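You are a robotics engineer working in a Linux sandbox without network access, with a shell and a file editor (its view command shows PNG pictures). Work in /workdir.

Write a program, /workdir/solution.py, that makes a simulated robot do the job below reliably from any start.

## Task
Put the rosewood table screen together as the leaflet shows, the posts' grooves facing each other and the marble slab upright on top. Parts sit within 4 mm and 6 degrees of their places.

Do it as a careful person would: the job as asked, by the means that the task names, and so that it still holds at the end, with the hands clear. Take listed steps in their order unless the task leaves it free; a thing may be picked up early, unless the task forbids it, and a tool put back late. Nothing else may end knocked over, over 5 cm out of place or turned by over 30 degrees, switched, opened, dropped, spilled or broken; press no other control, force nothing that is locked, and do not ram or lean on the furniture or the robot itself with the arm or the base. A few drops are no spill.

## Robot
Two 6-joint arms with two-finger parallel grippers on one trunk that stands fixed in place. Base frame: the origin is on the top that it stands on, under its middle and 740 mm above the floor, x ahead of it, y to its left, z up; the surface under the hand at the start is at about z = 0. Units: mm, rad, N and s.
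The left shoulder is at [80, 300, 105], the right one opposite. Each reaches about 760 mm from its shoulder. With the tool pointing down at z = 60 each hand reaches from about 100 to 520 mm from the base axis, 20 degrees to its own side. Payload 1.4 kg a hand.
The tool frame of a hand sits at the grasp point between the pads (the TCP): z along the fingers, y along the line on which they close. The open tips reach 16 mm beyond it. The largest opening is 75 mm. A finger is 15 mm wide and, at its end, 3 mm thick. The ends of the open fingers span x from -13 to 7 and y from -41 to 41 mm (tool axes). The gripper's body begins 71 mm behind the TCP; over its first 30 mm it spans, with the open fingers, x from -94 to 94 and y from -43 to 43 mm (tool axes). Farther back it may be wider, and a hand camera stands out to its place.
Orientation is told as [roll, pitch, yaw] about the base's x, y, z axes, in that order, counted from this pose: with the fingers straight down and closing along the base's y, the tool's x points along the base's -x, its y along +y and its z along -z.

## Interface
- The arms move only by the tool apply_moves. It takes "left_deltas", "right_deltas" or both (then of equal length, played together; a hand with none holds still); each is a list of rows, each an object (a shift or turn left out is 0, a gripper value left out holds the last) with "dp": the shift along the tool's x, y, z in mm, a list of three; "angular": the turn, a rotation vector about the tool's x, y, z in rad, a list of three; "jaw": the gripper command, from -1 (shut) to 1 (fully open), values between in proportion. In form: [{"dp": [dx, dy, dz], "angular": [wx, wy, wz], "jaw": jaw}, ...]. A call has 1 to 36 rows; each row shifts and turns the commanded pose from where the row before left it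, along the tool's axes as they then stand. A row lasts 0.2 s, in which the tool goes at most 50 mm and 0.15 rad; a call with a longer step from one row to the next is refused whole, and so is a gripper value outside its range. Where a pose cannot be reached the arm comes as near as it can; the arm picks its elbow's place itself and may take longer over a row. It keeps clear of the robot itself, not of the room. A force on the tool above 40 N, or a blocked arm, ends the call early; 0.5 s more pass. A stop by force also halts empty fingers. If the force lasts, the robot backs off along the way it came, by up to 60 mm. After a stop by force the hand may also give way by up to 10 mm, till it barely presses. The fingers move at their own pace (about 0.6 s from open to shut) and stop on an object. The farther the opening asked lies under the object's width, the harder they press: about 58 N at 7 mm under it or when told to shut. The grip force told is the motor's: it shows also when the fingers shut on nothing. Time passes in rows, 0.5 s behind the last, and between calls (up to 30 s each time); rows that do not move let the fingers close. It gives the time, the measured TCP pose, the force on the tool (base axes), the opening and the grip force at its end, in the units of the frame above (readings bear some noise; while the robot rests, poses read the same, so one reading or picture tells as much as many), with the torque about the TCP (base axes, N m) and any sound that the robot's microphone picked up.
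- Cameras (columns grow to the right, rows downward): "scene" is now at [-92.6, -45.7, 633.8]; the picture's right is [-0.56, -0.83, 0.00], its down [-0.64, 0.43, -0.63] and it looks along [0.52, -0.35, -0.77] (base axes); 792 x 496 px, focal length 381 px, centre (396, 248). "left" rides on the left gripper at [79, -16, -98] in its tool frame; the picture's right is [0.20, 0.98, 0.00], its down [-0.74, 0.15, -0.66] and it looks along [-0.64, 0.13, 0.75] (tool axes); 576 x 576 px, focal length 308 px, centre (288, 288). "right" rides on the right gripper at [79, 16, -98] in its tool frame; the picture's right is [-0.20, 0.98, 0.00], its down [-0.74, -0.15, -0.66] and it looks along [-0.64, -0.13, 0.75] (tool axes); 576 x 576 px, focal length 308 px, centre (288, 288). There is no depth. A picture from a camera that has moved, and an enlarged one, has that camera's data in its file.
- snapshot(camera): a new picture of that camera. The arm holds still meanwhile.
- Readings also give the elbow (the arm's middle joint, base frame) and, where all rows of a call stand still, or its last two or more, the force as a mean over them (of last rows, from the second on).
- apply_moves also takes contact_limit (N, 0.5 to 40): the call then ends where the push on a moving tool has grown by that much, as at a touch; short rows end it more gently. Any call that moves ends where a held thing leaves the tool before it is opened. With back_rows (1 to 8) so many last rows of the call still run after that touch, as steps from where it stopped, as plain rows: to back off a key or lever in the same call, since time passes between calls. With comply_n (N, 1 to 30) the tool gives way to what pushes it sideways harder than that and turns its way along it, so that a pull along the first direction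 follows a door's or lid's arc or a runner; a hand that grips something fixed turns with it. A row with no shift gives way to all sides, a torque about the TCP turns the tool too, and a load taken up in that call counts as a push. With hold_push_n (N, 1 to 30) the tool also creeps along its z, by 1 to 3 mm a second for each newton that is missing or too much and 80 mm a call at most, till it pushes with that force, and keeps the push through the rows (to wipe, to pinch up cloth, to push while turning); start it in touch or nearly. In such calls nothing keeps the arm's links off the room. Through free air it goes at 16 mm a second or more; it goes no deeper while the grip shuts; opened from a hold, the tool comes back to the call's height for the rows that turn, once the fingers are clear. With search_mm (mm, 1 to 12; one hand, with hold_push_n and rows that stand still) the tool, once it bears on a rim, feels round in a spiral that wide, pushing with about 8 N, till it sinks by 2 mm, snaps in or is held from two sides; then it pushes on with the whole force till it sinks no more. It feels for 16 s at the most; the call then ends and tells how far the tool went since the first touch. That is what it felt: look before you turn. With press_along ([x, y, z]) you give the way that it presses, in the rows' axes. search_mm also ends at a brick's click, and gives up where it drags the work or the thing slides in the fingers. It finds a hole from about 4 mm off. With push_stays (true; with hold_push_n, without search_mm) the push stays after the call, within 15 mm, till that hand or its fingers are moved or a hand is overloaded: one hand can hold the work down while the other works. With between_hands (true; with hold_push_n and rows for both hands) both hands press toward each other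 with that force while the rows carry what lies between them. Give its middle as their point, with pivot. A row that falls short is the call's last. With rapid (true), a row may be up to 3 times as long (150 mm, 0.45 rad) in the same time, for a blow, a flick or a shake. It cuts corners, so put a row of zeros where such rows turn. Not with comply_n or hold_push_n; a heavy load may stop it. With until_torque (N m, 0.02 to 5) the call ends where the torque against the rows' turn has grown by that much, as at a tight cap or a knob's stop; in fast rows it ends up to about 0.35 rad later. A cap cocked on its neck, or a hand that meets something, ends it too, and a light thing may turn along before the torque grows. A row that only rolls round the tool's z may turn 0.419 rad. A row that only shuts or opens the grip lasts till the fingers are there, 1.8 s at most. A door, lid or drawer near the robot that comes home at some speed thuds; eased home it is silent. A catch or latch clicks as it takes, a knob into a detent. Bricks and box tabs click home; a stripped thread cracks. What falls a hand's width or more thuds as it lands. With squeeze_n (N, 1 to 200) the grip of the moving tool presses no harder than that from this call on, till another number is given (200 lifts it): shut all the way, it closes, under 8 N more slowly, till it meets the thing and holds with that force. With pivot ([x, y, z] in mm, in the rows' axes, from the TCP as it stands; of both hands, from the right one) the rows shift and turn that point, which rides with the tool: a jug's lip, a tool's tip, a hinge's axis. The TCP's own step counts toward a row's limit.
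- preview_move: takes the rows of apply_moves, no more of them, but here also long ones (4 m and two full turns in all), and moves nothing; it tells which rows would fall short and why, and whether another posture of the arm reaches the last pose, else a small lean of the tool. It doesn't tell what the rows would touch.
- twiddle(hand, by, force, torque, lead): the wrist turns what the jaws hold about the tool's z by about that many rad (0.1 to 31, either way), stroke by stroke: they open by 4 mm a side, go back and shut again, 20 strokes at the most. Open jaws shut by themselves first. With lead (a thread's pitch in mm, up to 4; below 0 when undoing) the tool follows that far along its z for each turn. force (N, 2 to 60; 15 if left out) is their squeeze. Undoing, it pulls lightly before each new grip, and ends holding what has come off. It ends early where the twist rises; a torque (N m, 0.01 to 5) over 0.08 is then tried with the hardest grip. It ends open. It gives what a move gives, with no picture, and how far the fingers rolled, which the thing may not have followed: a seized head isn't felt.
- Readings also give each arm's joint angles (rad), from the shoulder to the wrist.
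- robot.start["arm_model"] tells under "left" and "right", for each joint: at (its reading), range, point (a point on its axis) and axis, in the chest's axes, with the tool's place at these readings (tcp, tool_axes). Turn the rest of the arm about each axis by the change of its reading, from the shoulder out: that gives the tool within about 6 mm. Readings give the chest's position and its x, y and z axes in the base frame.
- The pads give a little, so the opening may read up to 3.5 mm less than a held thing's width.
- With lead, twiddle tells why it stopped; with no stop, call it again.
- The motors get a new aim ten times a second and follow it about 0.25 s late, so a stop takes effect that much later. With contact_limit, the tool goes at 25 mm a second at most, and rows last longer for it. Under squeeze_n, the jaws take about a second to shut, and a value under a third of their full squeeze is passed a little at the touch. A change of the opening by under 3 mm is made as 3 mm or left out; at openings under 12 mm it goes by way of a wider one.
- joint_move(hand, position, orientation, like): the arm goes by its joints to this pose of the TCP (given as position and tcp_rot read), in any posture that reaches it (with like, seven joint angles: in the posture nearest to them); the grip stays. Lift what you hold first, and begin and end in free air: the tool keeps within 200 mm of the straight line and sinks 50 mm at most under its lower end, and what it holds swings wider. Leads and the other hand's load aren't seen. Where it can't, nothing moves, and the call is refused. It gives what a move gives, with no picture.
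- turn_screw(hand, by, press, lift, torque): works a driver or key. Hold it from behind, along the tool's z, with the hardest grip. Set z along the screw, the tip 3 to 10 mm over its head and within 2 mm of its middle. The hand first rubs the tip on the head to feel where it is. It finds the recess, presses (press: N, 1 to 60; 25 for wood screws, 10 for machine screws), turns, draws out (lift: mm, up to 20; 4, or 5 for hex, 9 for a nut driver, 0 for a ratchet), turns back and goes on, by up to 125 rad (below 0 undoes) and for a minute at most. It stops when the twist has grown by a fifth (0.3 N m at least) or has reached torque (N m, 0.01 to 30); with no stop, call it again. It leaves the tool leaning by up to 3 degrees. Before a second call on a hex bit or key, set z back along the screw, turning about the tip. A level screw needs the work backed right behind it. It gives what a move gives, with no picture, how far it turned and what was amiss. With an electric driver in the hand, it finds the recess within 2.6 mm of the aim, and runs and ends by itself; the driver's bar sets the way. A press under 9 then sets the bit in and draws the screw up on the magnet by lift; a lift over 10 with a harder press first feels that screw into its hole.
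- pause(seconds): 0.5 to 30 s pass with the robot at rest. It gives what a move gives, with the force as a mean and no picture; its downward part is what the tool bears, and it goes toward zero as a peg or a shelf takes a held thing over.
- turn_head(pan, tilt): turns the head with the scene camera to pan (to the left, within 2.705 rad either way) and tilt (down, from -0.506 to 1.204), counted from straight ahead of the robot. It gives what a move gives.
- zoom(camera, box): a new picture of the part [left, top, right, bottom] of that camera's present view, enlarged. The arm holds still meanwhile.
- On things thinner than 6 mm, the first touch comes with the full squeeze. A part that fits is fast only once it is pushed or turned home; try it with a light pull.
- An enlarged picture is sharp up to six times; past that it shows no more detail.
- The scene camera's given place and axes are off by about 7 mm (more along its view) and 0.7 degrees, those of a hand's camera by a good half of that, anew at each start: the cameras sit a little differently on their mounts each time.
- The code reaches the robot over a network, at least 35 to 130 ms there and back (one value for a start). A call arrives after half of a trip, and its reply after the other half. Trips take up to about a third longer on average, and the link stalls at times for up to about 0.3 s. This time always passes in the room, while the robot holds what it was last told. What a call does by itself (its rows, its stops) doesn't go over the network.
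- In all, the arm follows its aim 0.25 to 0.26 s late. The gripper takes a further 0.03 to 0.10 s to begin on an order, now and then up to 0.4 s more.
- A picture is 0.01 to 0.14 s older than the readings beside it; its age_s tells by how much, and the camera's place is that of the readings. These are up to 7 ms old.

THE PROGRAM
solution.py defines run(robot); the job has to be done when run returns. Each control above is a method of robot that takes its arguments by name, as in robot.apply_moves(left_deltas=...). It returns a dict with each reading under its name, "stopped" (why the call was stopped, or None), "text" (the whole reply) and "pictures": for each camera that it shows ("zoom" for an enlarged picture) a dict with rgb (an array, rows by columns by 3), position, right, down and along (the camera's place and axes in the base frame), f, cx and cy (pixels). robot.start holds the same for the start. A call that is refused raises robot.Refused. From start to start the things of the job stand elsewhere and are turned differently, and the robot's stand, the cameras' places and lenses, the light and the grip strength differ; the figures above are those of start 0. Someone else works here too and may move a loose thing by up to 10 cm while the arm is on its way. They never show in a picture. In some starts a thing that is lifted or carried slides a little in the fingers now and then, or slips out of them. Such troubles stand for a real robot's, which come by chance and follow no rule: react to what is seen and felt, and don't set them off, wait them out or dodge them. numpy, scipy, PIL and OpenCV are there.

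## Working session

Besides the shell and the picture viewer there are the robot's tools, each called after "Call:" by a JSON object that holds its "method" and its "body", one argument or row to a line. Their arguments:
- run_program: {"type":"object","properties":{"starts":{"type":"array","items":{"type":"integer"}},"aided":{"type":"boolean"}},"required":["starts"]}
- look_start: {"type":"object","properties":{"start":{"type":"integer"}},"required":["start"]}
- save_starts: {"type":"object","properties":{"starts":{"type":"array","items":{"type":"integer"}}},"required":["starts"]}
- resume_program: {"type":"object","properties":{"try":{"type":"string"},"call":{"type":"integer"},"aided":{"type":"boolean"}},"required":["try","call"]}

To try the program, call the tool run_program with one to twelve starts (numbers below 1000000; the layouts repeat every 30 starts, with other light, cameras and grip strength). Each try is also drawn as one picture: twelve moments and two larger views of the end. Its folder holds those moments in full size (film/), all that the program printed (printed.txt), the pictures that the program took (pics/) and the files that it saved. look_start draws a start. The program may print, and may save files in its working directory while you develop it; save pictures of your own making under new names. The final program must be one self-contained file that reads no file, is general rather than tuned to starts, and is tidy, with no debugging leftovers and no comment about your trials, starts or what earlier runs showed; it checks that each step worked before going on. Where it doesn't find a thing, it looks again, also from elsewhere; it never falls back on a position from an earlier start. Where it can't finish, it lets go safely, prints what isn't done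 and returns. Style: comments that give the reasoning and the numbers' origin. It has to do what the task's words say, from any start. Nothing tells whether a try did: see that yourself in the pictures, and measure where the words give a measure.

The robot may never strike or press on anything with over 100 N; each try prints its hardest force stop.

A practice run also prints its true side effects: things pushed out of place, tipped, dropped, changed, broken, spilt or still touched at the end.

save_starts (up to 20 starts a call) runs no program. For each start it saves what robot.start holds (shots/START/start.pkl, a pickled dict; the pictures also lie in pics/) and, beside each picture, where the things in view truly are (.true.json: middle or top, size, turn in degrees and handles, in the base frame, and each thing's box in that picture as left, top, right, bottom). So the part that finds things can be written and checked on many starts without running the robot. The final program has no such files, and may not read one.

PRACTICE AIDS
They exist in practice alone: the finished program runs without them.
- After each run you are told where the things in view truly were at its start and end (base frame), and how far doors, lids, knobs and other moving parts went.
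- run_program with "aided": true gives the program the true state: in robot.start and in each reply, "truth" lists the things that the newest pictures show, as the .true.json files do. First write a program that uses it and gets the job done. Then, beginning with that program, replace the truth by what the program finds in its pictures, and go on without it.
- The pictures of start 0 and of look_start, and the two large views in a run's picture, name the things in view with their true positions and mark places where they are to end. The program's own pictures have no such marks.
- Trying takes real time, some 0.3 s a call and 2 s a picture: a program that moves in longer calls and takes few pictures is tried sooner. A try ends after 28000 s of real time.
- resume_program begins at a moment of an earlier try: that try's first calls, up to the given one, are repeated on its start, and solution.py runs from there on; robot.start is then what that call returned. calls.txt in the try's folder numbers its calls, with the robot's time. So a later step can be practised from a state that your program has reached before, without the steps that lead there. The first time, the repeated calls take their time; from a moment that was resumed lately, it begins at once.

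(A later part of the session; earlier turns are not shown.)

```bash
cd /workdir; ls; ls dev | head -100; wc -l src/*.py; ls runs | tail -30
```

```text
dev
pics
runs
shots
solution.py
src
start0
b1.py
b2.py
bars.py
build.py
c1.py
c10.py
c2.py
c3.py
c4.py
c5.py
c6.py
c7.py
c8.py
c9.py
cmp.py
core.py
d1.py
d2.py
d3.py
d4.py
d5.py
d6.py
d7.py
dbg.py
dbgl.py
dbgx.py
e1.py
e10.py
e11.py
e12.py
e13.py
e14.py
e15.py
e16.py
e17.py
e18.py
e19.py
e2.py
e20.py
e21.py
e3.py
e4.py
e5.py
e6.py
e7.py
e7b.py
e7c.py
e8.py
e9.py
ed.py
env.sh
f1.py
f2.py
f3.py
f4.py
g1.py
gd.py
gfit.py
hold.pkl
k0.py
kin0.py
lay.py
lg
m0.py
m1.py
o1.py
o2.py
off.py
ov.py
pl.py
rp.py
rubs.py
so.py
src_bak1
src_bak10
src_bak11
src_bak12
src_bak13
src_bak14
src_bak15
src_bak2
src_bak3
src_bak4
src_bak5
src_bak6
src_bak7
src_bak8
src_bak9
st.py
sv.py
sweep8.pkl
t1.py
t10.py
t11.py
t12.py
t13.py
t14.py
t15.py
t16.py
t17.py
   231 src/a_geometry.py
   139 src/b_parts.py
   147 src/c_body.py
   192 src/d_belief.py
   384 src/e_vision.py
   123 src/f_grasps.py
   602 src/g_plan.py
   171 src/h_arm.py
   371 src/i_eyes.py
   563 src/j_job.py
  2923 total
048_start132
048_start136
048_start140
048_start141
048_start142
048_start143
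048_start145
048_start149
049_start150
049_start151
049_start152
049_start153
049_start154
049_start155
049_start156
049_start157
049_start158
049_start159
050_start152
051_start152
052_start152
053_start150
053_start151
053_start154
053_start155
053_start156
053_start157
054_start157
055_start157
056_start157
```

```bash
cd /workdir; cat src/a_geometry.py src/b_parts.py
```

```text
"""Put the rosewood table screen together.

The leaflet's order is: stand, two posts, four brackets, panel, cross rail, marble slab.  Every
joint has about 0.5 mm of play and a chamfer of about 1.5 mm, while the arms' readings are off by
up to 20 mm.  So the program
  - fits edge models of the parts to pictures, and feeds the fits to one Kalman filter that holds
    the poses of the parts together with the errors of the arms and cameras;
  - plans each step (arm, grasp, way) against a relief of the table, and shifts or turns the stand
    where the wrists could not reach a seat otherwise;
  - lets each part down by position alone: the arms are so soft that an aim a few millimetres
    below a touch presses with a few newtons;
  - looks at each result, and plans the next step from what it sees.

Units are mm, rad and N.  A pose is a 4 x 4 matrix; a twist is three shifts and a rotation vector.
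"""
import contextlib
import functools
import itertools
from collections import namedtuple

import cv2
import numpy as np
from scipy.sparse.csgraph import dijkstra
from scipy.spatial import ConvexHull
from scipy.spatial.transform import Rotation

DEG = np.pi / 180
X, Y, Z = 0, 1, 2
UP = np.array([0.0, 0, 1])


class Trouble(Exception):
    """A step has gone wrong; what to do next has to be planned afresh."""


# ---------------------------------------------------------------------------------------------
# Rigid motions
# ---------------------------------------------------------------------------------------------

def shift(x=0.0, y=0.0, z=0.0):
    """Pose of a pure shift; arrays give an array of poses."""
    place = np.stack(np.broadcast_arrays(x, y, z), -1)
    pose = np.tile(np.eye(4), place.shape[:-1] + (1, 1))
    pose[..., :3, 3] = place
    return pose


def turn(axis, angle):
    """Pose of a pure turn about a coordinate axis; an array gives an array of poses."""
    pose = np.tile(np.eye(4), np.shape(angle) + (1, 1))
    i, j = (axis + 1) % 3, (axis + 2) % 3
    pose[..., i, i] = pose[..., j, j] = np.cos(angle)
    pose[..., j, i] = np.sin(angle)
    pose[..., i, j] = -np.sin(angle)
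    return pose


def make_pose(rotation, place=(0, 0, 0)):
    pose = np.eye(4)
    pose[:3, :3], pose[:3, 3] = rotation, place
    return pose


def twist(motion):
    return make_pose(cv2.Rodrigues(np.array(motion[3:], float))[0], motion[:3])


def untwist(pose):
    return np.r_[pose[:3, 3], Rotation.from_matrix(pose[:3, :3]).as_rotvec()]


def inverse(pose):
    return make_pose(pose[:3, :3].T, -pose[:3, :3].T @ pose[:3, 3])


def apply(pose, points):
    """The points moved by a pose, or by each of an array of poses."""
    return points @ np.swapaxes(pose[..., :3, :3], -1, -2) + pose[..., None, :3, 3]


def adjoint(pose):
    """Matrix that carries a twist from the pose's own frame to its parent's."""
    rotation = pose[:3, :3]
    return np.block([[rotation, np.cross(pose[:3, 3], rotation.T).T], [np.zeros((3, 3)), rotation]])


def gap(a, b):
    """Distance and angle between two poses."""
    motion = untwist(inverse(a) @ b)
    return np.linalg.norm(motion[:3]), np.linalg.norm(motion[3:])


def straight(a, b, step, angle=0.1):
    """Poses on the straight way from a to b, without a, at most a step and an angle apart."""
    motion = untwist(inverse(a) @ b)
    count = int(max(np.linalg.norm(motion[:3]) / step, np.linalg.norm(motion[3:]) / angle)) + 1
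    return np.array([a @ twist(motion * k / count) for k in range(1, count + 1)])


def unit(vectors):
    return vectors / (np.linalg.norm(vectors, axis=-1, keepdims=True) + 1e-12)


# ---------------------------------------------------------------------------------------------
# Shapes: unions of convex solids, each given by its corners
# ---------------------------------------------------------------------------------------------

def box(xs, ys, zs):
    return np.array(list(itertools.product(xs, ys, zs)), float)


def prism(outline, axis, ends):
    return np.array([np.insert(np.array(p, float), axis, end) for end in ends for p in outline])


def rod(centre, radius, axis, ends):
    """Eight-sided stand-in for a cylinder."""
    angles = (np.arange(8) + 0.5) * np.pi / 4
    return prism(centre + radius * np.c_[np.cos(angles), np.sin(angles)], axis, ends)


def chamfered(half_x, half_y, zs, below=(0, 0), above=(0, 0)):
    """Upright bar whose ends are chamfered by (width, height)."""
    levels = {(zs[0], below[0]), (zs[0] + below[1], 0), (zs[1] - above[1], 0), (zs[1], above[0])}
    return np.vstack([box((cut - half_x, half_x - cut), (cut - half_y, half_y - cut), [z])
                      for z, cut in sorted(levels)])


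def both(solids, axis):
    """The solids and their mirror images."""
    return solids + [solid * (1 - 2 * np.eye(3)[axis]) for solid in solids]


def faces_of(solids):
    """Outward face planes, an array of solids by faces by 4, filled up with repeats."""
    found = []
    for solid in solids:
        planes = ConvexHull(solid).equations
        same = np.abs(planes[:, None] - planes).max(2) < 1e-5
        found.append(planes[~np.tril(same, -1).any(1)])
    most = max(map(len, found))
    return np.array([planes[np.arange(most) % len(planes)] for planes in found])


class Body:
    """Solids with their faces, and a skin of points about a step apart for clearance checks."""

    def __init__(self, solids, step):
        self.solids, self.faces = solids, faces_of(solids)
        self.corners = np.vstack(solids)
        self.centre = (self.corners.min(0) + self.corners.max(0)) / 2
        self.radius = np.linalg.norm(self.corners - self.centre, axis=1).max()
        points = []
        for solid in solids:
            for a, b, c in solid[ConvexHull(solid).simplices]:
                n = int(2 * max(np.linalg.norm(side) for side in (a - b, b - c, c - a)) / step) + 1
                i, j = np.tril_indices(n + 1)
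                points.append(a + np.outer(i, b - a) / n + np.outer(j, c - b) / n)
        points = np.vstack(points)
        thinned = points[np.unique(points // step, axis=0, return_index=True)[1]]
        self.skin = np.vstack([self.corners, thinned])

    def holds(self, points, grow=0.0):
        return ((self.faces[..., :3] @ points.T + self.faces[..., 3:]).max(1) < grow).any(0)

    def hides(self, eye, points, grow=0.0, beyond=1.0):
        """Whether it meets the lines of sight to the points, lengthened `beyond` times."""
        hidden = np.zeros(len(points), bool)
        near = np.linalg.norm(np.cross(unit(points - eye), self.centre - eye), axis=1)
        near = near < self.radius + 2 * grow
        if near.any():
            rate = self.faces[..., :3] @ (points[near] - eye).T
            rate[np.abs(rate) < 1e-9] = 1e-9
            cross = (grow - self.faces[..., :3] @ eye - self.faces[..., 3])[..., None] / rate
            enters = np.where(rate < 0, cross, 0).max(1)
            leaves = np.where(rate > 0, cross, beyond).min(1)
            hidden[near] = (np.maximum(enters, 0) < np.minimum(leaves, beyond)).any(0)
        return hidden


class Shape(Body):
    """A thing's body, with sample points along the edges that a camera can see.

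    `holes` add the rims of mortises, and `carving` closed lines on its faces.  Edges of the solids
    numbered in `rounded` show only where they are the outline.
    """

    def __init__(self, solids, colour, holes=(), rounded=(), carving=(), step=2.0):
        super().__init__(solids, 3 * step)
        self.colour = colour
        samples = []
        for number, solid in enumerate([*solids, *holes]):
            planes = faces_of([solid])[0]
            on = np.abs(solid @ planes[:, :3].T + planes[:, 3]) < 1e-5
            for i, j in itertools.combinations(range(len(solid)), 2):
                length = np.linalg.norm(solid[j] - solid[i])
                if (on[i] & on[j]).sum() >= 2 and length > 2.4:
                    way = (solid[j] - solid[i]) / length
                    count = max(1, round((length - 1.5) / step))
                    for along in 0.75 + (np.arange(count) + 0.5) / count * (length - 1.5):
                        samples.append([*(solid[i] + along * way), *way, count, number in rounded])
        samples = np.array(samples)
        # Where solids join flush there is no edge: half of a small circle round it is material.
        points, ways = samples[:, :3], samples[:, 3:6]
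        across = unit(np.cross(ways, [0.31, 0.57, 0.76]))
        circle = np.vstack([points + 0.1 * (np.cos(a) * across + np.sin(a) * np.cross(ways, across))
                            for a in np.arange(36) * 10 * DEG])
        material = self.holds(circle) & ~Body(holes, 10).holds(circle) if holes else self.holds(circle)
        filled = material.reshape(36, -1).mean(0)
        samples = samples[(np.abs(filled - 0.5) > 0.06) & (filled > 0.05) & (filled < 0.9)]
        carved = [[*(a + b) / 2, *unit(b - a), len(line), 0] for line in carving for a, b in zip(line, [*line[1:], line[0]])]
        self.carved = np.arange(len(samples) + len(carved)) >= len(samples)
        samples = np.array([*samples, *carved])
        self.points, self.ways = samples[:, :3], samples[:, 3:6]
        self.siblings, self.rounded = samples[:, 6], samples[:, 7] > 0

    def seen_from(self, eye):
        """Which samples show from the eye, and for those on the outline the side (1, -1) of the air."""
        sight = unit(self.points - eye)
        across = np.cross(sight, self.ways)
        shown = (np.linalg.norm(across, axis=1) > 0.3) & ~self.hides(eye, self.points - 0.5 * sight)
        # The two edges of a carved line run together on a face that is seen at under 30 degrees.
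        shown[self.carved] &= ~self.holds((self.points - 3 * sight)[self.carved], 1.5)
        air = np.zeros(len(shown))
        points, across = self.points[shown], 0.3 * unit(across[shown])
        air[shown] = 1.0 * self.hides(eye, points - across, beyond=3) - self.hides(eye, points + across, beyond=3)
        # A face seen at under 8 degrees mirrors what is behind it, and its far edge is lost.
        shown[shown] = ~self.hides(eye, points - air[shown, None] * across / 0.3 - 7 * sight[shown])
        return shown & ((air != 0) | ~self.rounded), air


# ---------------------------------------------------------------------------------------------
# The kit.  All sizes were measured in enlarged pictures of the parts, to about 0.2 mm.
# ---------------------------------------------------------------------------------------------

FOOT_TOP = 27.6        # height of the stand's feet and beam
POST_X = 78.0          # centre mortises, from the middle of the stand
BRACKET_Y = 29.0       # outer mortises, from the middle of a foot
POST_LENGTH = 125.0    # above the shoulder
TENON_X = 73.5         # ends of panel, rail and slab, from their middle
GROOVE_X = 74.0        # floors of the grooves, from the middle of the stand
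PANEL_HEIGHT = 38.4
OVAL_X = 33.2          # middles of the ovals that are carved in its faces
RAIL_HEIGHT = 16.0
SLAB_HEIGHT = 165.0
HOLDER_TOP = 20.8
SLOT_DEPTH = 14.8
LEAFLET_TOP = (135.0, 265.0)    # its upper edge, behind and above the lower one


def stand_shape():
    """x along the beam, origin on the table."""
    width = (64.1, 92.0)
    end = prism([(47.8, 0), (63.3, 0), (63.3, 9), (60.9, 16.7), (47.8, 24)], X, width)
    foot = [box(width, (-47.8, 47.8), (3.9, FOOT_TOP))]
    foot += both([end, box(width, (34.5, 47.8), (0, 3.9))], Y)
    beam = box((-64.1, 64.1), (-8.8, 8.8), (14, FOOT_TOP))
    mortises = [box((-6.25, 6.25), (-6.25, 6.25), (9, FOOT_TOP)) + [POST_X, 0, 0]]
    mortises += both([box((-4.25, 4.25), (-9.25, 9.25), (13, FOOT_TOP)) + [POST_X, BRACKET_Y, 0]], Y)
    return Shape(both(foot, X) + [beam], 'rosewood', holes=both(mortises, X))


def post_shape():
    """Upright, groove toward +x, origin at the shoulder above the square tenon."""
    length = (0, POST_LENGTH)
    return Shape([box((-9, 4), (-10, 10), length), *both([box((4, 9), (4.5, 10), length)], Y),
                  chamfered(6, 6, (-18, 0), below=(1.5, 2))], 'rosewood')


def bracket_shape():
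    """Upright, straight edge toward +x, origin at the shoulder above the tenon."""
    carved = [(-16.5, 0), (-17.5, 7), (-13.5, 14.5), (-5.8, 20.5), (-5.5, 31), (-2, 40), (6, 45),
              (7, 55), (11.5, 62), (17.9, 62.7)]
    slices = [prism([low, high, (18, high[1]), (18, low[1])], Y, (-4, 4))
              for low, high in zip(carved, carved[1:])]
    return Shape(slices + [chamfered(9, 4, (-14, 0), below=(1.3, 2))], 'boxwood')


def oval(side):
    """The outer (1) or inner (-1) edge of a carved oval, from its middle."""
    angles = np.arange(-6, 7) * np.pi / 12
    end = np.c_[11.1 + (15.3 + 0.75 * side) * np.cos(angles), (10 + 0.75 * side) * np.sin(angles)]
    half = np.vstack([end, [(x, end[-1, 1]) for x in (5.5, 0, -5.5)]])
    return np.vstack([half, -half])


def panel_shape():
    """x along it, origin under its middle (as for the rail and the slab)."""
    ovals = [np.insert(oval(side) + [OVAL_X, PANEL_HEIGHT / 2], Y, 4, axis=1) for side in (1, -1)]
    return Shape([chamfered(TENON_X, 4, (0, PANEL_HEIGHT), (1.3, 2.5), (1.3, 2.5))], 'boxwood',
                 carving=both(both(ovals, X), Y))


def rail_shape():
    section = [(y * side, z) for side in (-1, 1) for y, z in ((7.8, 0), (9, 1.2), (9, 14.8), (7.8, 16))]
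    return Shape([prism(section, X, (-68.2, 68.2)),
                  chamfered(TENON_X, 4, (0, RAIL_HEIGHT), (1.3, 2), (1.3, 2))], 'rosewood', rounded=[0])


def slab_shape():
    return Shape([box((-67.8, 67.8), (-7, 7), (0, SLAB_HEIGHT)),
                  chamfered(TENON_X, 4, (0, 70), below=(1.3, 2.5))], 'rosewood')


def holder_shape():
    """x from the brackets toward the slab, origin on the table under the panel."""
    return Shape([box((-71.7, 64.6), (-86, 86), (0, HOLDER_TOP))], 'boxwood')


def leaflet_shape():
    """An easel, y away from the reader, origin under the middle of its front edge."""
    ridge = [np.multiply(LEAFLET_TOP, k / 6) for k in range(7)] + [(193, 0)]
    slices = [np.unique(prism([a, b, (b[0], 0), (a[0], 0)], X, (-210, 210)), axis=0)
              for a, b in zip(ridge, ridge[1:])]
    return Shape(slices, 'paper', step=8.0)


SHAPES = {'stand': stand_shape(), 'post': post_shape(), 'bracket': bracket_shape(),
          'panel': panel_shape(), 'rail': rail_shape(), 'slab': slab_shape(),
          'holder': holder_shape(), 'leaflet': leaflet_shape()}


def kind_of(name):
    """Things and seats of one kind are told apart by a number: 'post1', 'post2'."""
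    return name.rstrip('0123456789')


def shape_of(name):
    return SHAPES[kind_of(name)]


# How things rest on the table, with the middle of their footprint over the origin.
# The first is how a thing is delivered or set down; the others come only of a fall.
FLAT = shift(0, PANEL_HEIGHT / 2, 4) @ turn(X, 90 * DEG)
RESTS = {'post': [shift(53.5, 0, 9 + roll % 2) @ turn(Y, -90 * DEG) @ turn(Z, roll * 90 * DEG) for roll in range(4)],
         'bracket': [shift(z=14)] + [shift(24, 0, height) @ turn(Y, -90 * DEG) @ turn(Z, roll * DEG)
                                     for roll, height in ((90, 4), (-90, 4), (180, 18))],
         'panel': [np.eye(4), shift(-PANEL_HEIGHT / 2, 0, TENON_X) @ turn(Y, 90 * DEG), FLAT],
         **{kind: [np.eye(4)] for kind in ('stand', 'rail', 'holder', 'leaflet')}}

# Where the parts stand in the holder as it is delivered.
SLOTS = {**{f'bracket{n + 1}': shift(-48, y, HOLDER_TOP) for n, y in enumerate((-60, -20, 20, 60))},
         'panel': shift(0, 0, 6) @ turn(Z, 90 * DEG), 'slab': shift(46.4, 0, 6) @ turn(Z, 90 * DEG)}

# Where they belong on the stand: grooves and straight edges face inward.
SEATS = {'post1': shift(POST_X, 0, FOOT_TOP) @ turn(Z, np.pi), 'post2': shift(-POST_X, 0, FOOT_TOP),
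         **{f'bracket{n + 1}': shift(x * POST_X, y * BRACKET_Y, FOOT_TOP) @ turn(Z, -y * 90 * DEG)
            for n, (x, y) in enumerate(((1, 1), (-1, 1), (1, -1), (-1, -1)))},
         'panel': shift(z=FOOT_TOP), 'rail': shift(z=FOOT_TOP + PANEL_HEIGHT),
         'slab': shift(z=FOOT_TOP + PANEL_HEIGHT + RAIL_HEIGHT)}
PLACES = {'holder': SLOTS, 'stand': SEATS}
BARS = ('panel', 'rail', 'slab')    # these slide down the posts' grooves
ORDER = ('post', 'bracket', *BARS)

# How far a part travels from the mouth of its mortise or grooves down to its seat.
TRAVEL = {'post': 18.0, 'bracket': 14.0, 'panel': POST_LENGTH, 'rail': POST_LENGTH - PANEL_HEIGHT,
          'slab': POST_LENGTH - PANEL_HEIGHT - RAIL_HEIGHT}

# In N, from how far the arm sags under them.
WEIGHTS = {'stand': 2.5, 'post': 0.4, 'bracket': 0.1, 'panel': 0.4, 'rail': 0.4, 'slab': 3.0}

# Turns that leave a part as it was.
HALF_TURN = turn(Z, np.pi)
BOTH_WAYS = np.array([np.eye(4), HALF_TURN])
# The panel's carving is the same upside down, too, which matters only once it has fallen over.
PANEL_TURNS = [end @ shift(z=PANEL_HEIGHT / 2) @ turn(X, angle) @ shift(z=-PANEL_HEIGHT / 2)
               for angle in (0, np.pi) for end in BOTH_WAYS]
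SYMMETRIES = {'post': BOTH_WAYS[:1], 'bracket': BOTH_WAYS[:1], 'panel': BOTH_WAYS, 'rail': BOTH_WAYS, 'slab': BOTH_WAYS}
```

```bash
cd /workdir; cat src/j_job.py
```

```text
# ---------------------------------------------------------------------------------------------
# The job
# ---------------------------------------------------------------------------------------------

PRACTICE_VIEWS = 6
PUSH = 2.5             # N; enough to overcome the joints' friction and slide down a chamfer
GIVE = 1.5             # mm by which the arm then reads lower, though the part has not moved
# Where a part that has landed on a rim is tried, and how widely it is rubbed there: (x, y, radius).
# A chamfer catches it from 1.5 mm off.  For a bar, x is the way that frees it from a post's top.
PEG_TRIES = ((0, 0, 1.6), (0, 0, 2.4), (0, 0, 3.2), (-3.5, 0, 2.4), (1.5, 3.5, 2.4), (1.5, -3.5, 2.4),
             (-2.5, 4.5, 2.4), (-2.5, -4.5, 2.4), (4.5, 0, 2.4), (-6.5, 0, 2.4))
BAR_TRIES = ((0, 0, 3), (2, 0, 3), (2, 2.5, 3), (2, -2.5, 3), (4.5, 0, 4), (3, 5, 3), (3, -5, 3), (7, 0, 5), (10, 0, 5))
# A bar has under 1 mm of play lengthwise, so it goes in one end first: slanted, and moved aside.
# That leaves 2 mm either way before the shoulder lands on the post or the tenon misses the groove.
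SLANT, ASIDE = 3.5 * DEG, 1.1
SPLAYED = 6.0          # mm between the posts' tops; a tenon beside its groove adds 9 or more
LEAN = spread([0.15, 0.15, 0.05], np.array([0.7, 0.7, 1.2]))    # of a post in its mortise
# Of the 4 mm and 6 degrees that the task allows, the rest is for the error of measuring.
SEATED, TRUE, SQUARE = 3.5, 2.5, 4.5 * DEG    # the slab is set true twice before less will do
MOST_STEPS, MOST_TROUBLES = 45, 12

# A place for a part: its pose in the parent's frame, how far above that it is let go, and the
# ways from there into free air for the laden hand and for the open one.
Spot = namedtuple('Spot', 'parent pose drop laden_way open_way')
# A stretch of the way down: poses of the hand, the leading point in the tool frame, how far that
# point may be left above its goal, and the (shift, sways) to be tried if it is left higher.
# A shift that has helped is kept, until a stage begins `afresh`.
Stage = namedtuple('Stage', 'way point allowed tries afresh', defaults=[False])


class Job:
    def __init__(self, robot):
        self.robot, self.belief = robot, Belief()
        self.arms = {side: Arm(robot, self.belief, side) for side in SIDES}
        self.eyes = Eyes(robot, self.belief, self.arms)
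        self.room = self.working = None
        self.practised, self.failed = set(), []
        self.steps = self.stand_moves = self.truings = self.troubles = 0

    # ----- Getting about

    def space(self, side):
        return self.room.space(side, bodies_of(self.belief.scene()))

    def skin(self, side):
        """The hand as it is now, with what it holds."""
        held = [apply(self.belief.local[name], shape_of(name).skin) for name in self.belief.family(side)[1:]]
        return np.vstack([hand_skin(side, round(self.arms[side].opening())), *held])

    def go(self, side, q):
        for _ in range(3):
            if self.arms[side].travel(self.space(side), q, self.skin(side), (ROOMY, 12.0, 6.0)):
                return
            self.arms[side].rear()
        raise Trouble(f'the {side} arm finds no free way')

    def use(self, side):
        """Only one arm is out at a time."""
        if self.working not in (None, side):
            self.go(self.working, self.room.parked[self.working])
        self.working = side

    def wake(self):
        """Draw both arms in, out of the head camera's way."""
        parked, reach = {}, []
        for side, arm in self.arms.items():
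            start = arm.joints()
            parked[side] = np.r_[start[0], PARKED[1:]]
            reach += [apply(pose, body.corners) for q in (start, parked[side])
                      for body, pose in NOMINAL[side].bodies(q, WIDEST)]
            # Up first: the hand may start right behind the slab.
            arm.swing([start - [0, 0.3, 0, 0, 0, 0], parked[side]])
            self.eyes.mount(side)
        self.room = Room(self.belief, parked, np.vstack(reach))

    def withdraw(self):
        """From wherever the working arm is: set down what it holds, back out and draw it in."""
        if self.working is None:
            return
        side, belief = self.working, self.belief
        arm = self.arms[side]
        for name in belief.family(side)[1:]:
            if arm.opening() > 3.0:
                self.set_down(arm)
            self.eyes.forget(name)
        belief.load[side] = NO_LOAD
        if arm.squeezing:
            arm.set_opening(min(arm.opening() + 12, WIDEST))
        self.back_out(arm)
        self.use(None)

    def set_down(self, arm):
        """Lower the hand until it or its load meets something: straight down, or else by the shoulder."""
        space, skin, drops = self.space(arm.side), self.skin(arm.side), np.arange(0, 400, 2.0)
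        plumb = space.arm.joints(shift(z=-drops) @ arm.pose())
        for way in (plumb, arm.joints() + np.outer(drops / 400, [0, 1, 0, 0, 0, 0])):
            way = way[:(slack(way) > 0).argmin() or None]
            free = space.clear(apply(space.arm.tool(way), skin), 0.5)
            if not free.all():
                return arm.follow(way[:free.argmin() + 1:2])

    def back_out(self, arm):
        space, skin = self.space(arm.side), self.skin(arm.side)
        for _ in range(4):
            if space.clear(apply(arm.pose(), skin), ROOMY):
                return
            way = space.way_out(arm.pose(), skin)
            if way is not None:
                return arm.line(along(way, arm.pose()), 5.0)
            arm.rear()

    # ----- Finding things

    def take_stock(self):
        """Check what is known and find what is missing: with the head's camera, then with a hand's."""
        self.eyes.review()
        self.eyes.survey()
        if 'stand' in self.belief.parent or 'holder' in self.belief.parent:
            self.room.widen(self.belief.scene())
            self.look_round()
        if lacking := self.eyes.lacking():
            if self.troubles % 2:
                self.eyes.forget_loose_parts()
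            raise Trouble(f"not found: {', '.join(lacking)}")
        if 'panel' in self.eyes.on_table():
            self.eyes.ground_panel()
        self.room.widen(self.belief.scene())
        self.use(None)
        for side, arm in self.arms.items():
            if (q := self.room.farther_out(side)) is not self.room.parked[side]:
                self.room.parked[side] = q
                arm.swing([q])
        if self.top_bar():
            self.inspect()

    def look_round(self):
        """Look into the head camera's blind spots, beginning where a thing was last, or near the others."""
        table = np.mgrid[0:600:30, -630:631:30, 5:6].reshape(3, -1).T.astype(float)
        table = table[inside(self.room.limits, table)]
        known = self.belief.pose('stand' if 'stand' in self.belief.parent else 'holder')[:3, 3]
        worth = 0.1 + self.eyes.hidden(table)
        for looks in range(7):
            if not self.eyes.lacking():
                return
            last = self.eyes.last_seen.get(kind_of(self.eyes.lacking()[0]))
            middle, reach = (known, 200) if last is None or looks > 2 else (last, 70)
            near, options = np.exp(-np.linalg.norm(table - middle, axis=1) / reach), []
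            for side in SIDES:
                q = self.free_postures(side)
                options.append((side, q, self.eyes.in_sight(side, q, table) @ (near * worth)))
            if side := self.peek(options):
                worth[self.eyes.in_sight(side, self.arms[side].joints()[None], table)[0]] *= 0.25

    def free_postures(self, side):
        """Random postures with the hand pointing down and so clear that the arm's errors do not matter."""
        random, space, found = np.random.default_rng(self.troubles), self.space(side), []
        for _ in range(15):
            q = random.uniform(JOINT_LOW + 0.2, JOINT_HIGH - 0.2, (10000, 6))
            tools = NOMINAL[side].tool(q)
            q = q[(tools[:, 2, 2] < -0.4) & (np.abs(tools[:, 2, 3] - 180) < 80)
                  & (np.abs(NOMINAL[side].joints(tools) - q).max(1) < 1e-6)]
            found.append(q[space.fits(q, hand_skin(side, WIDEST)[::9], 45.0)])
        return np.vstack(found)

    def peek(self, options):
        """Look from the best posture that can be got to, of (side, postures, merits); tells the side."""
        for side, postures, merits in sorted(options, key=lambda option: -option[2].max(initial=-np.inf)):
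            self.use(side)
            space, skin = self.space(side), hand_skin(side, WIDEST)
            if any(self.arms[side].travel(space, q, skin, (35.0, ROOMY)) for q in postures[np.argsort(-merits)[:20]]):
                self.eyes.glance(side)
                return side
        return None

    def practise(self, side):
        """Look at the stand or the holder from very different postures, to learn the arm's errors."""
        q = self.free_postures(side)
        marks = np.array([self.belief.pose(name)[:3, 3] + 20 * UP for name in ('stand', 'holder')])
        q = q[self.eyes.in_sight(side, q, marks).any(1)]
        chosen = [WORKING_POSTURE]
        for _ in range(min(PRACTICE_VIEWS, len(q))):
            chosen.append(q[np.min([np.linalg.norm(q - other, axis=1) for other in chosen], 0).argmax()])
        del chosen[0]
        while chosen:
            here = self.arms[side].joints()
            nearest = chosen.pop(np.argmin([np.linalg.norm(here - other) for other in chosen]))
            self.peek([(side, q, -np.linalg.norm(q - nearest, axis=1))])
        self.practised.add(side)

    def must_see(self, side, names, extras=()):
        """Look with the hand's camera; what is not there, nor for the head's camera, is lost."""
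        seen = self.eyes.look(side, [*extras, *names])
        for name in names:
            if seen[name] is False or seen[name] is None and self.belief.parent[name] is None:
                if not self.eyes.look('scene', [name])[name] and seen[name] is False:
                    if self.belief.parent[name] != side:
                        self.eyes.refute(name)
                    raise Trouble(f'the {name} is not where it was')

    # ----- Handling

    def grip(self, move, spot):
        name, side, grasp = move[:3]
        arm, belief = self.arms[side], self.belief
        names = [spot.parent, name] if spot.parent else [name]
        if name == 'panel':
            belief.relabel(name, min(PANEL_TURNS, key=lambda turned: gap(belief.local[name] @ turned, spot.pose)[1]))
        # Of a thin part that lies flat the fingers get only the upper edge, unless they touch the table.
        flat = kind_of(name) in TOPPLING and abs(belief.pose(name)[2, Y]) > 0.7
        on_part, way = inverse(belief.pose(name)) @ shift(z=-TIP_CLEAR * flat) @ move.hand, spot.open_way

        def hand(back=0.0):
            return shift(*back * unit(way[0])) @ belief.pose(name) @ on_part

        arm.set_opening(grasp.opening)
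        self.go(side, arm.joints_for(along(way, hand())[-1]))
        self.must_see(side, names)
        arm.line([*along(way, hand())[-2::-1], hand(22.0)], 10.0)
        self.must_see(side, names)
        arm.settle(hand(RUN_UP), way[0], 1.2)
        arm.line(hand())
        if np.linalg.norm(arm.miss(hand())) > 2.0:
            arm.learn(hand())
            arm.line(hand())
            if np.linalg.norm(arm.miss(hand())) > 6.0:
                raise Trouble(f'the hand does not get to the {name}')
        arm.set_opening(0.0)
        if not holds(arm, grasp):
            if belief.parent[name] is None and arm.opening() < 3.0:
                self.eyes.refute(name)
            raise Trouble(f'the grip on the {name} is {arm.opening():.0f} mm wide')
        belief.hand_over(name, side, grasp.pose)

    def lift(self, move, spot):
        """Take the held part straight up out of the spot, and on into free air."""
        name, side = move[:2]
        arm, belief = self.arms[side], self.belief
        belief.load[side] = WEIGHTS[kind_of(name)], belief.local[name][:3] @ [*shape_of(name).centre, 1]
        entry = entry_of(name, belief.pose(spot.parent) @ spot.pose, spot.parent == 'stand')
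        start, way = arm.pose(), belief.pose(name)[:3, Z] if spot.parent == 'holder' else UP    # it may lean there
        lifted = shift(*way * (max(entry[2, 3] - belief.pose(name)[2, 3], 0) + 3)) @ start
        arm.line([start, lifted])
        if spot.parent == 'stand' and any(self.eyes.has_risen(camera, 'stand') for camera in (side, 'scene')):
            arm.line(start)
            self.let_go(move, spot)
            raise Trouble(f'the {name} sticks in the stand')
        arm.line(along(spot.laden_way, lifted), 8.0)
        self.must_see(side, [name])

    def rub(self, arm, hand, point, hop, sways):
        """Rub a part that has stopped short, with a light push straight down.

        The `sways` are three twists about the point, in the base's axes; the first two go round
        in an ellipse.  Friction would hold the part back, so it gets to a new place by a `hop`.
        """
        here = shift(z=-arm.miss(hand, point)[2]) @ hand
        if hop:
            arm.line([shift(z=6) @ arm.pose(), shift(z=6) @ here, here])
        angles, middle = np.linspace(0, 3 * np.pi, 16), shift(*here[:3] @ [*point, 1])
        ease = np.minimum(1, np.minimum(angles, angles[::-1]) / 1.5)
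        motions = (ease * [np.cos(angles), np.sin(angles), np.sin(angles * 5 / 3)]).T @ sways
        arm.line([middle @ twist(motion) @ inverse(middle) @ here for motion in motions], CREEP, PUSH, point)
        # The soft wrist makes the push, which is weak and askew unless the joints before it keep their place.
        if abs(arm.miss(here, point)[2]) < 2:
            arm.learn(here, 0.7 * (np.arange(6) < 3))

    def lower(self, arm, stages):
        """Creep down through the stages, until the part stops short and no try helps."""
        aside = np.eye(4)
        for way, point, allowed, tries, afresh in stages:
            first = aside = np.eye(4) if afresh else aside
            arm.line(aside @ way)
            tries, least, give = list(tries), -arm.miss(aside @ way[-1], point)[2], 0.0
            while (short := give - arm.miss(aside @ way[-1], point)[2]) > allowed:
                if short < least - 2:    # it has begun to sink
                    least = short
                    arm.line(aside @ way[-1])
                elif tries:
                    step, sways = tries.pop(0)
                    aside, give = shift(*step) @ first, GIVE
                    self.rub(arm, aside @ way[-1], point, step.any(), sways)
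                else:
                    return

    def way_down(self, name, spot):
        """The hand's pose over a spot and the stages from there, as things are now believed to be."""
        belief, depth = self.belief, depth_of(name, spot)
        goal, held = belief.pose(spot.parent) @ spot.pose, belief.local[name]
        hand, (lengthwise, across, _) = goal @ inverse(held), goal[:3, :3].T
        foot = apply(inverse(hand), np.r_[goal[:2, 3], apply(goal, shape_of(name).corners)[:, 2].min()][None])[0]
        over, none = shift(z=depth + HOVER) @ hand, np.zeros(3)
        if spot.parent is None:
            if kind_of(name) == 'bracket':
                # Its weight is near the straight edge.  Let go with a lean of 6 degrees that way it
                # falls, but so it does on the rebound from a lean of 1 degree the other way.
                hand = goal @ turn(Y, 2 * DEG) @ inverse(held)
            return shift(z=HOVER) @ hand, descent(hand, foot, 0.0)
        if spot.parent == 'holder' or name not in BARS:
            tries = [(x * lengthwise + y * across, radius * np.diag([1, 1, 0, 0, 0, 1.3 * DEG])[[0, 1, 5]])
                     for x, y, radius in PEG_TRIES]
            mouth = Stage([shift(z=depth - 5.5) @ hand], foot, 3.0, tries)
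            return over, [mouth, *descent(hand, foot, depth - 5.5, tries[:3])]
        # The posts may lean a little, so the bar is lined up with the mouths of their grooves.
        ends = apply(inverse(spot.pose), self.post_tops())[:, :2]
        span = ends[0] - ends[1]
        mouths = goal @ shift(*ends.mean(0), depth) @ turn(Z, np.arctan(span[1] / span[0]))
        near = np.sign(inverse(held)[0, 0])    # the end on the camera's side goes first
        aside, rise = near * (ASIDE + max(GROOVE_X - abs(span[0]) / 2, 0)), TENON_X * SLANT
        # The farther the end hangs below the hand, the less well it is known; missing the groove is the lesser harm.
        wide = aside + near * 0.7 * DEG * inverse(held)[2, 3]
        over, first, home, second = (mouths @ shift(x, 0, z) @ turn(Y, near * SLANT) @ inverse(held) for x, z in (
            (-wide, rise + HOVER), (-wide, rise - 5), (aside, rise - 5), (aside, -rise - 5)))
        stages = [Stage(way, held[:3] @ [end * TENON_X, 0, 0, 1], 2.8,
                        [(y * across - x * end * lengthwise, np.outer([0, radius, 0], [*across, *none]))
                         for x, y, radius in BAR_TRIES]) for way, end in (([first], near), ([home, second], -near))]
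        # In the grooves it can only bind, like a drawer; then it is rocked.
        rocks = [(none, size * np.array([[*across, *none], [*none, *across * DEG], [*none, *lengthwise * DEG / 2]]))
                 for size in (2.0, 3.0, 4.0)]
        # An end that has missed its groove just pushes the post aside; swept across, it snaps in.
        sweep = np.linspace(0, 2 * np.pi, 13)
        stages.append(Stage(mouths @ shift(0, 3.5 * np.sin(sweep), -9 - 1.5 * sweep) @ inverse(held), foot, 5.0, rocks))
        down = descent(shift(z=spot.drop) @ hand, foot, depth - 18 - spot.drop, rocks)
        return over, [*stages, down[0]._replace(afresh=True), *down[1:]]

    def posts(self):
        return [name for name in self.belief.family('stand') if kind_of(name) == 'post']

    def top_bar(self):
        """The bar that was put in last, in a list; an empty list if there is none."""
        return [name for name in BARS if self.belief.parent.get(name) == 'stand'][-1:]

    def post_tops(self):
        """The floors of the grooves at their mouths, in the stand's frame."""
        return np.array([self.belief.local[post][:3] @ [POST_X - GROOVE_X, 0, POST_LENGTH, 1] for post in self.posts()])

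    def splayed(self):
        return np.abs(self.post_tops()[:, X]).sum() > 2 * GROOVE_X + SPLAYED

    def unsettle(self, bars=()):
        """Whatever has touched the posts may have tipped or righted them, and shifted the bars."""
        for seat, name in self.progress()[0].items():
            if name in self.posts():
                self.belief.put(name, 'stand', SEATS[seat], LEAN)
            elif name in bars:
                pose = min(SEATS[seat] @ BOTH_WAYS, key=lambda pose: gap(pose, self.belief.local[name])[1])
                self.belief.put(name, 'stand', pose, self.eyes.freedoms(name)[0])

    def broadside(self, side):
        """Free postures from which a hand's camera sees the frame from its broad side, and their merits."""
        half, aside, down, roll = np.mgrid[0:181:180, -70:71:10, 20:61:10, 0:360:15].reshape(4, -1) * DEG
        far = np.array([[230], [280], [330]])
        # The frame is to fill the upper half of the picture, over the fingers.
        cameras = (self.belief.pose('stand') @ shift(z=95) @ turn(Z, half + aside) @ turn(X, -90 * DEG - down)
                   @ turn(Z, roll) @ shift(z=-far) @ turn(X, -18 * DEG))
        space = self.space(side)
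        q = space.arm.joints(cameras @ inverse(self.eyes.mounts[side])).reshape(-1, 6)
        good = space.fits(q, hand_skin(side, WIDEST)[::9], 35.0) & (slack(q) > 0.1)
        return side, q[good], (np.cos(aside) * np.cos(down) - np.abs(far - 290) / 1000).ravel()[good]

    def inspect(self):
        """Measure the posts and the top bar with a hand's camera too: the head may see them only end on."""
        names = [*self.posts(), *self.top_bar()]
        self.unsettle(names)
        if side := self.peek(map(self.broadside, sorted(self.practised))):
            self.eyes.look(side, names)
        self.use(None)
        self.eyes.look('scene', ['stand', *names])

    def put(self, move, spot):
        """Carry the held part to a spot and let it down; tells whether it went home."""
        name, side = move[:2]
        arm, belief = self.arms[side], self.belief
        names = [name, spot.parent] if spot.parent else [name]
        posts = self.posts() if spot.parent == 'stand' and kind_of(name) in BARS else []
        if posts:
            self.unsettle()
            self.eyes.look('scene', [*posts, 'stand'])

        def entry():
            pose = entry_of(name, belief.pose(spot.parent) @ spot.pose, spot.parent == 'stand')
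            return pose @ inverse(belief.local[name])

        def line_up():
            over, stages = self.way_down(name, spot)
            arm.settle(over, UP, 1.0 if spot.parent else 2.0, stages[0].point)

        self.go(side, arm.joints_for(along(spot.laden_way, entry())[-1]))
        self.must_see(side, names, posts)
        arm.line([*along(spot.laden_way, entry())[-2::-1], shift(z=6) @ entry()], 8.0)
        if spot.parent or kind_of(name) in TOPPLING:
            self.must_see(side, names, posts)
            line_up()
            # The hand's camera judges distance along its view poorly; the head's looks across it.
            self.eyes.look('scene', names)
        self.must_see(side, names, posts)
        line_up()
        self.lower(arm, self.way_down(name, spot)[1])
        # Once it is well in, it is let go even if it binds: it sinks by itself, or can be pressed later.
        height = (belief.pose(name) - belief.pose(spot.parent) @ spot.pose)[2, 3]
        return height < max(depth_of(name, spot) - (14.0 if posts else 7.5), 4.0)

    def let_go(self, move, spot):
        name, side, grasp = move[:3]
        arm, belief = self.arms[side], self.belief
        belief.load[side], end = NO_LOAD, arm.pose()
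        arm.line(end)    # takes the push off
        belief.put(name, spot.parent, spot.pose, spread(0.2, 0.2))
        belief.loosen(name, 0.1 * self.eyes.freedoms(name)[0])
        arm.set_opening(grasp.opening)
        arm.line(shift(*20 * unit(spot.open_way[0])) @ end)
        arm.line(along(spot.open_way, end), 8.0)
        self.must_see(side, [spot.parent, name] if spot.parent else [name])

    def carry(self, move, source, target):
        """Take the held part to the target; if it will not go in, back to where it came from."""
        arm, at = self.arms[move.side], source
        for spot in (target, target, source):
            try:
                if at:
                    self.lift(move, at)
                else:
                    self.back_out(arm)
                at = None
                if spot.parent in (None, *self.belief.parent):
                    at = spot
                    if self.put(move, spot):
                        break
                    print(f'The {move.name} does not go home.')
            except Trouble as trouble:
                if not holds(arm, move.grasp):
                    raise
                print(f'Trouble: {trouble}.')
                at = None
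        else:
            raise Trouble(f'the {move.name} can be put nowhere')
        self.let_go(move, spot)
        if spot is source:
            raise Trouble(f'the {move.name} had to be put back')

    def true_up(self, move, target):
        """Slide the slab over its seat, which takes rail and posts along, and press it down."""
        self.truings += 1
        stages = self.way_down('slab', target)[1]
        self.arms[move.side].line(stages[-1].way)
        self.lower(self.arms[move.side], [stages[-1]._replace(tries=stages[2].tries)])
        self.let_go(move, target)

    def drag(self, move, target):
        """Slide the stand with its parts to the target."""
        arm, belief = self.arms[move.side], self.belief
        start = belief.pose('stand')
        way = np.concatenate([start[None], straight(start, target.pose, 20, 0.1)]) @ inverse(belief.local['stand'])
        try:
            arm.line(np.concatenate([shift(z=1) @ way, way[-1:]]), 6.0)
        finally:
            pose = belief.pose('stand')
            pose = shift(*pose[:2, 3]) @ turn(Z, np.arctan2(pose[1, 0], pose[0, 0]))
            belief.put('stand', None, pose, on_table('stand', pose, 4, 3))
        self.let_go(move, target._replace(pose=pose))

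    # ----- The whole

    def progress(self):
        """Which part stands in which seat, and which of these seats are done."""
        standing, filled, parts = {}, set(), self.belief.family('stand')[1:]
        for name in parts:
            pose, kind = self.belief.local[name], kind_of(name)
            seat = min((seat for seat in SEATS if kind_of(seat) == kind), key=lambda seat: gap(SEATS[seat], pose)[0])
            standing[seat] = name
            middle, near = shift(*shape_of(name).centre), TRUE if kind == 'slab' and self.truings < 2 else SEATED
            home = any(np.less(gap(SEATS[seat] @ symmetry @ middle, pose @ middle), (near, SQUARE)).all()
                       for symmetry in SYMMETRIES[kind])
            # A panel or rail that stands a little high is pressed down by the next bar.
            if name in self.top_bar():
                home = (home or name != 'slab' and pose[2, 3] < SEATS[seat][2, 3] + 12) and not self.splayed()
            elif kind != 'bracket' and self.top_bar():
                home = True    # the top bar cannot be home without them being so
            if home:
                filled.add(seat)
        return standing, filled

    def undone(self):
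        return [seat for seat in SEATS if seat not in self.progress()[1]]

    def step(self):
        """Plan the next move from what is believed now and make it; tells the seat that it was for."""
        belief, (standing, filled) = self.belief, self.progress()
        self.steps += 1
        move = Planner(self.room, belief.scene(), standing, filled, self.failed).next_move(self.stand_moves < 4)
        if move is None:
            self.eyes.forget_loose_parts()
            raise Trouble('no way is found to go on')
        self.use(move.side)
        if move.side not in self.practised:
            return self.practise(move.side)
        origin, parent = belief.parent[move.name], 'stand' if move.seat else None
        source = Spot(origin, inverse(belief.pose(origin)) @ move.hand @ inverse(move.grasp.pose), 0, *move.ways[1::-1])
        target = Spot(parent, inverse(belief.pose(parent)) @ move.goal, move.drop, *move.ways[2:])
        self.stand_moves += move.name == 'stand'
        # A grasp that has led to trouble costs more the next time, and so do those like it.
        self.failed.append((move.name, move.side, move.grasp))
        self.grip(move, source)
        if move.name == 'stand' and standing:
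            self.drag(move, target)
        elif move.name == 'slab' and origin == 'stand' and not self.splayed():
            self.true_up(move, target)
        else:
            self.carry(move, source, target)
        self.failed.pop()
        # The groove of a fallen post may have been out of sight; now it shows at the top.
        if move.seat and kind_of(move.name) == 'post' and 'post' in self.eyes.fallen:
            self.eyes.forget(move.name)
        return move.seat

    def work(self):
        """Step by step; after each bar and after any trouble, draw back and see how things stand."""
        while self.troubles < MOST_TROUBLES:
            try:
                self.withdraw()
                self.take_stock()
                if not self.undone() or self.steps >= MOST_STEPS:
                    return
                while self.undone() and not self.eyes.lacking() and self.steps < MOST_STEPS:
                    if self.step() in BARS:
                        break
            except (Trouble, self.robot.Refused) as trouble:
                self.troubles += 1
                print(f'Trouble: {trouble}.')


def along(way, pose):
    """The pose moved to each corner of a way."""
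    return shift(*way.T) @ pose


def depth_of(name, spot):
    """How far a part goes into a spot."""
    return {None: 0.0, 'holder': SLOT_DEPTH, 'stand': TRAVEL.get(kind_of(name))}[spot.parent]


def descent(hand, point, height, tries=()):
    """Stages from this height down to a pose of the hand, and a little beyond.

    The arm is so soft that an aim even a whole stage below a touch presses with under 10 N.
    """
    heights = np.linspace(height, -2.5, int(max(height + 2.5, 0) / 15) + 2)[1:]
    return [Stage([shift(z=z) @ hand], point, 5.0, tries) for z in heights]


def holds(arm, grasp):
    """The pads give by up to 3.5 mm."""
    return -3.5 < arm.opening() - grasp.width < 2.0


def run(robot):
    job = Job(robot)
    try:
        job.wake()
        job.work()
        job.withdraw()
    except Trouble as trouble:
        print(f'Trouble: {trouble}.')
    print(f"Not done: {', '.join(job.undone())}." if job.undone() else 'The screen is put together.')
```

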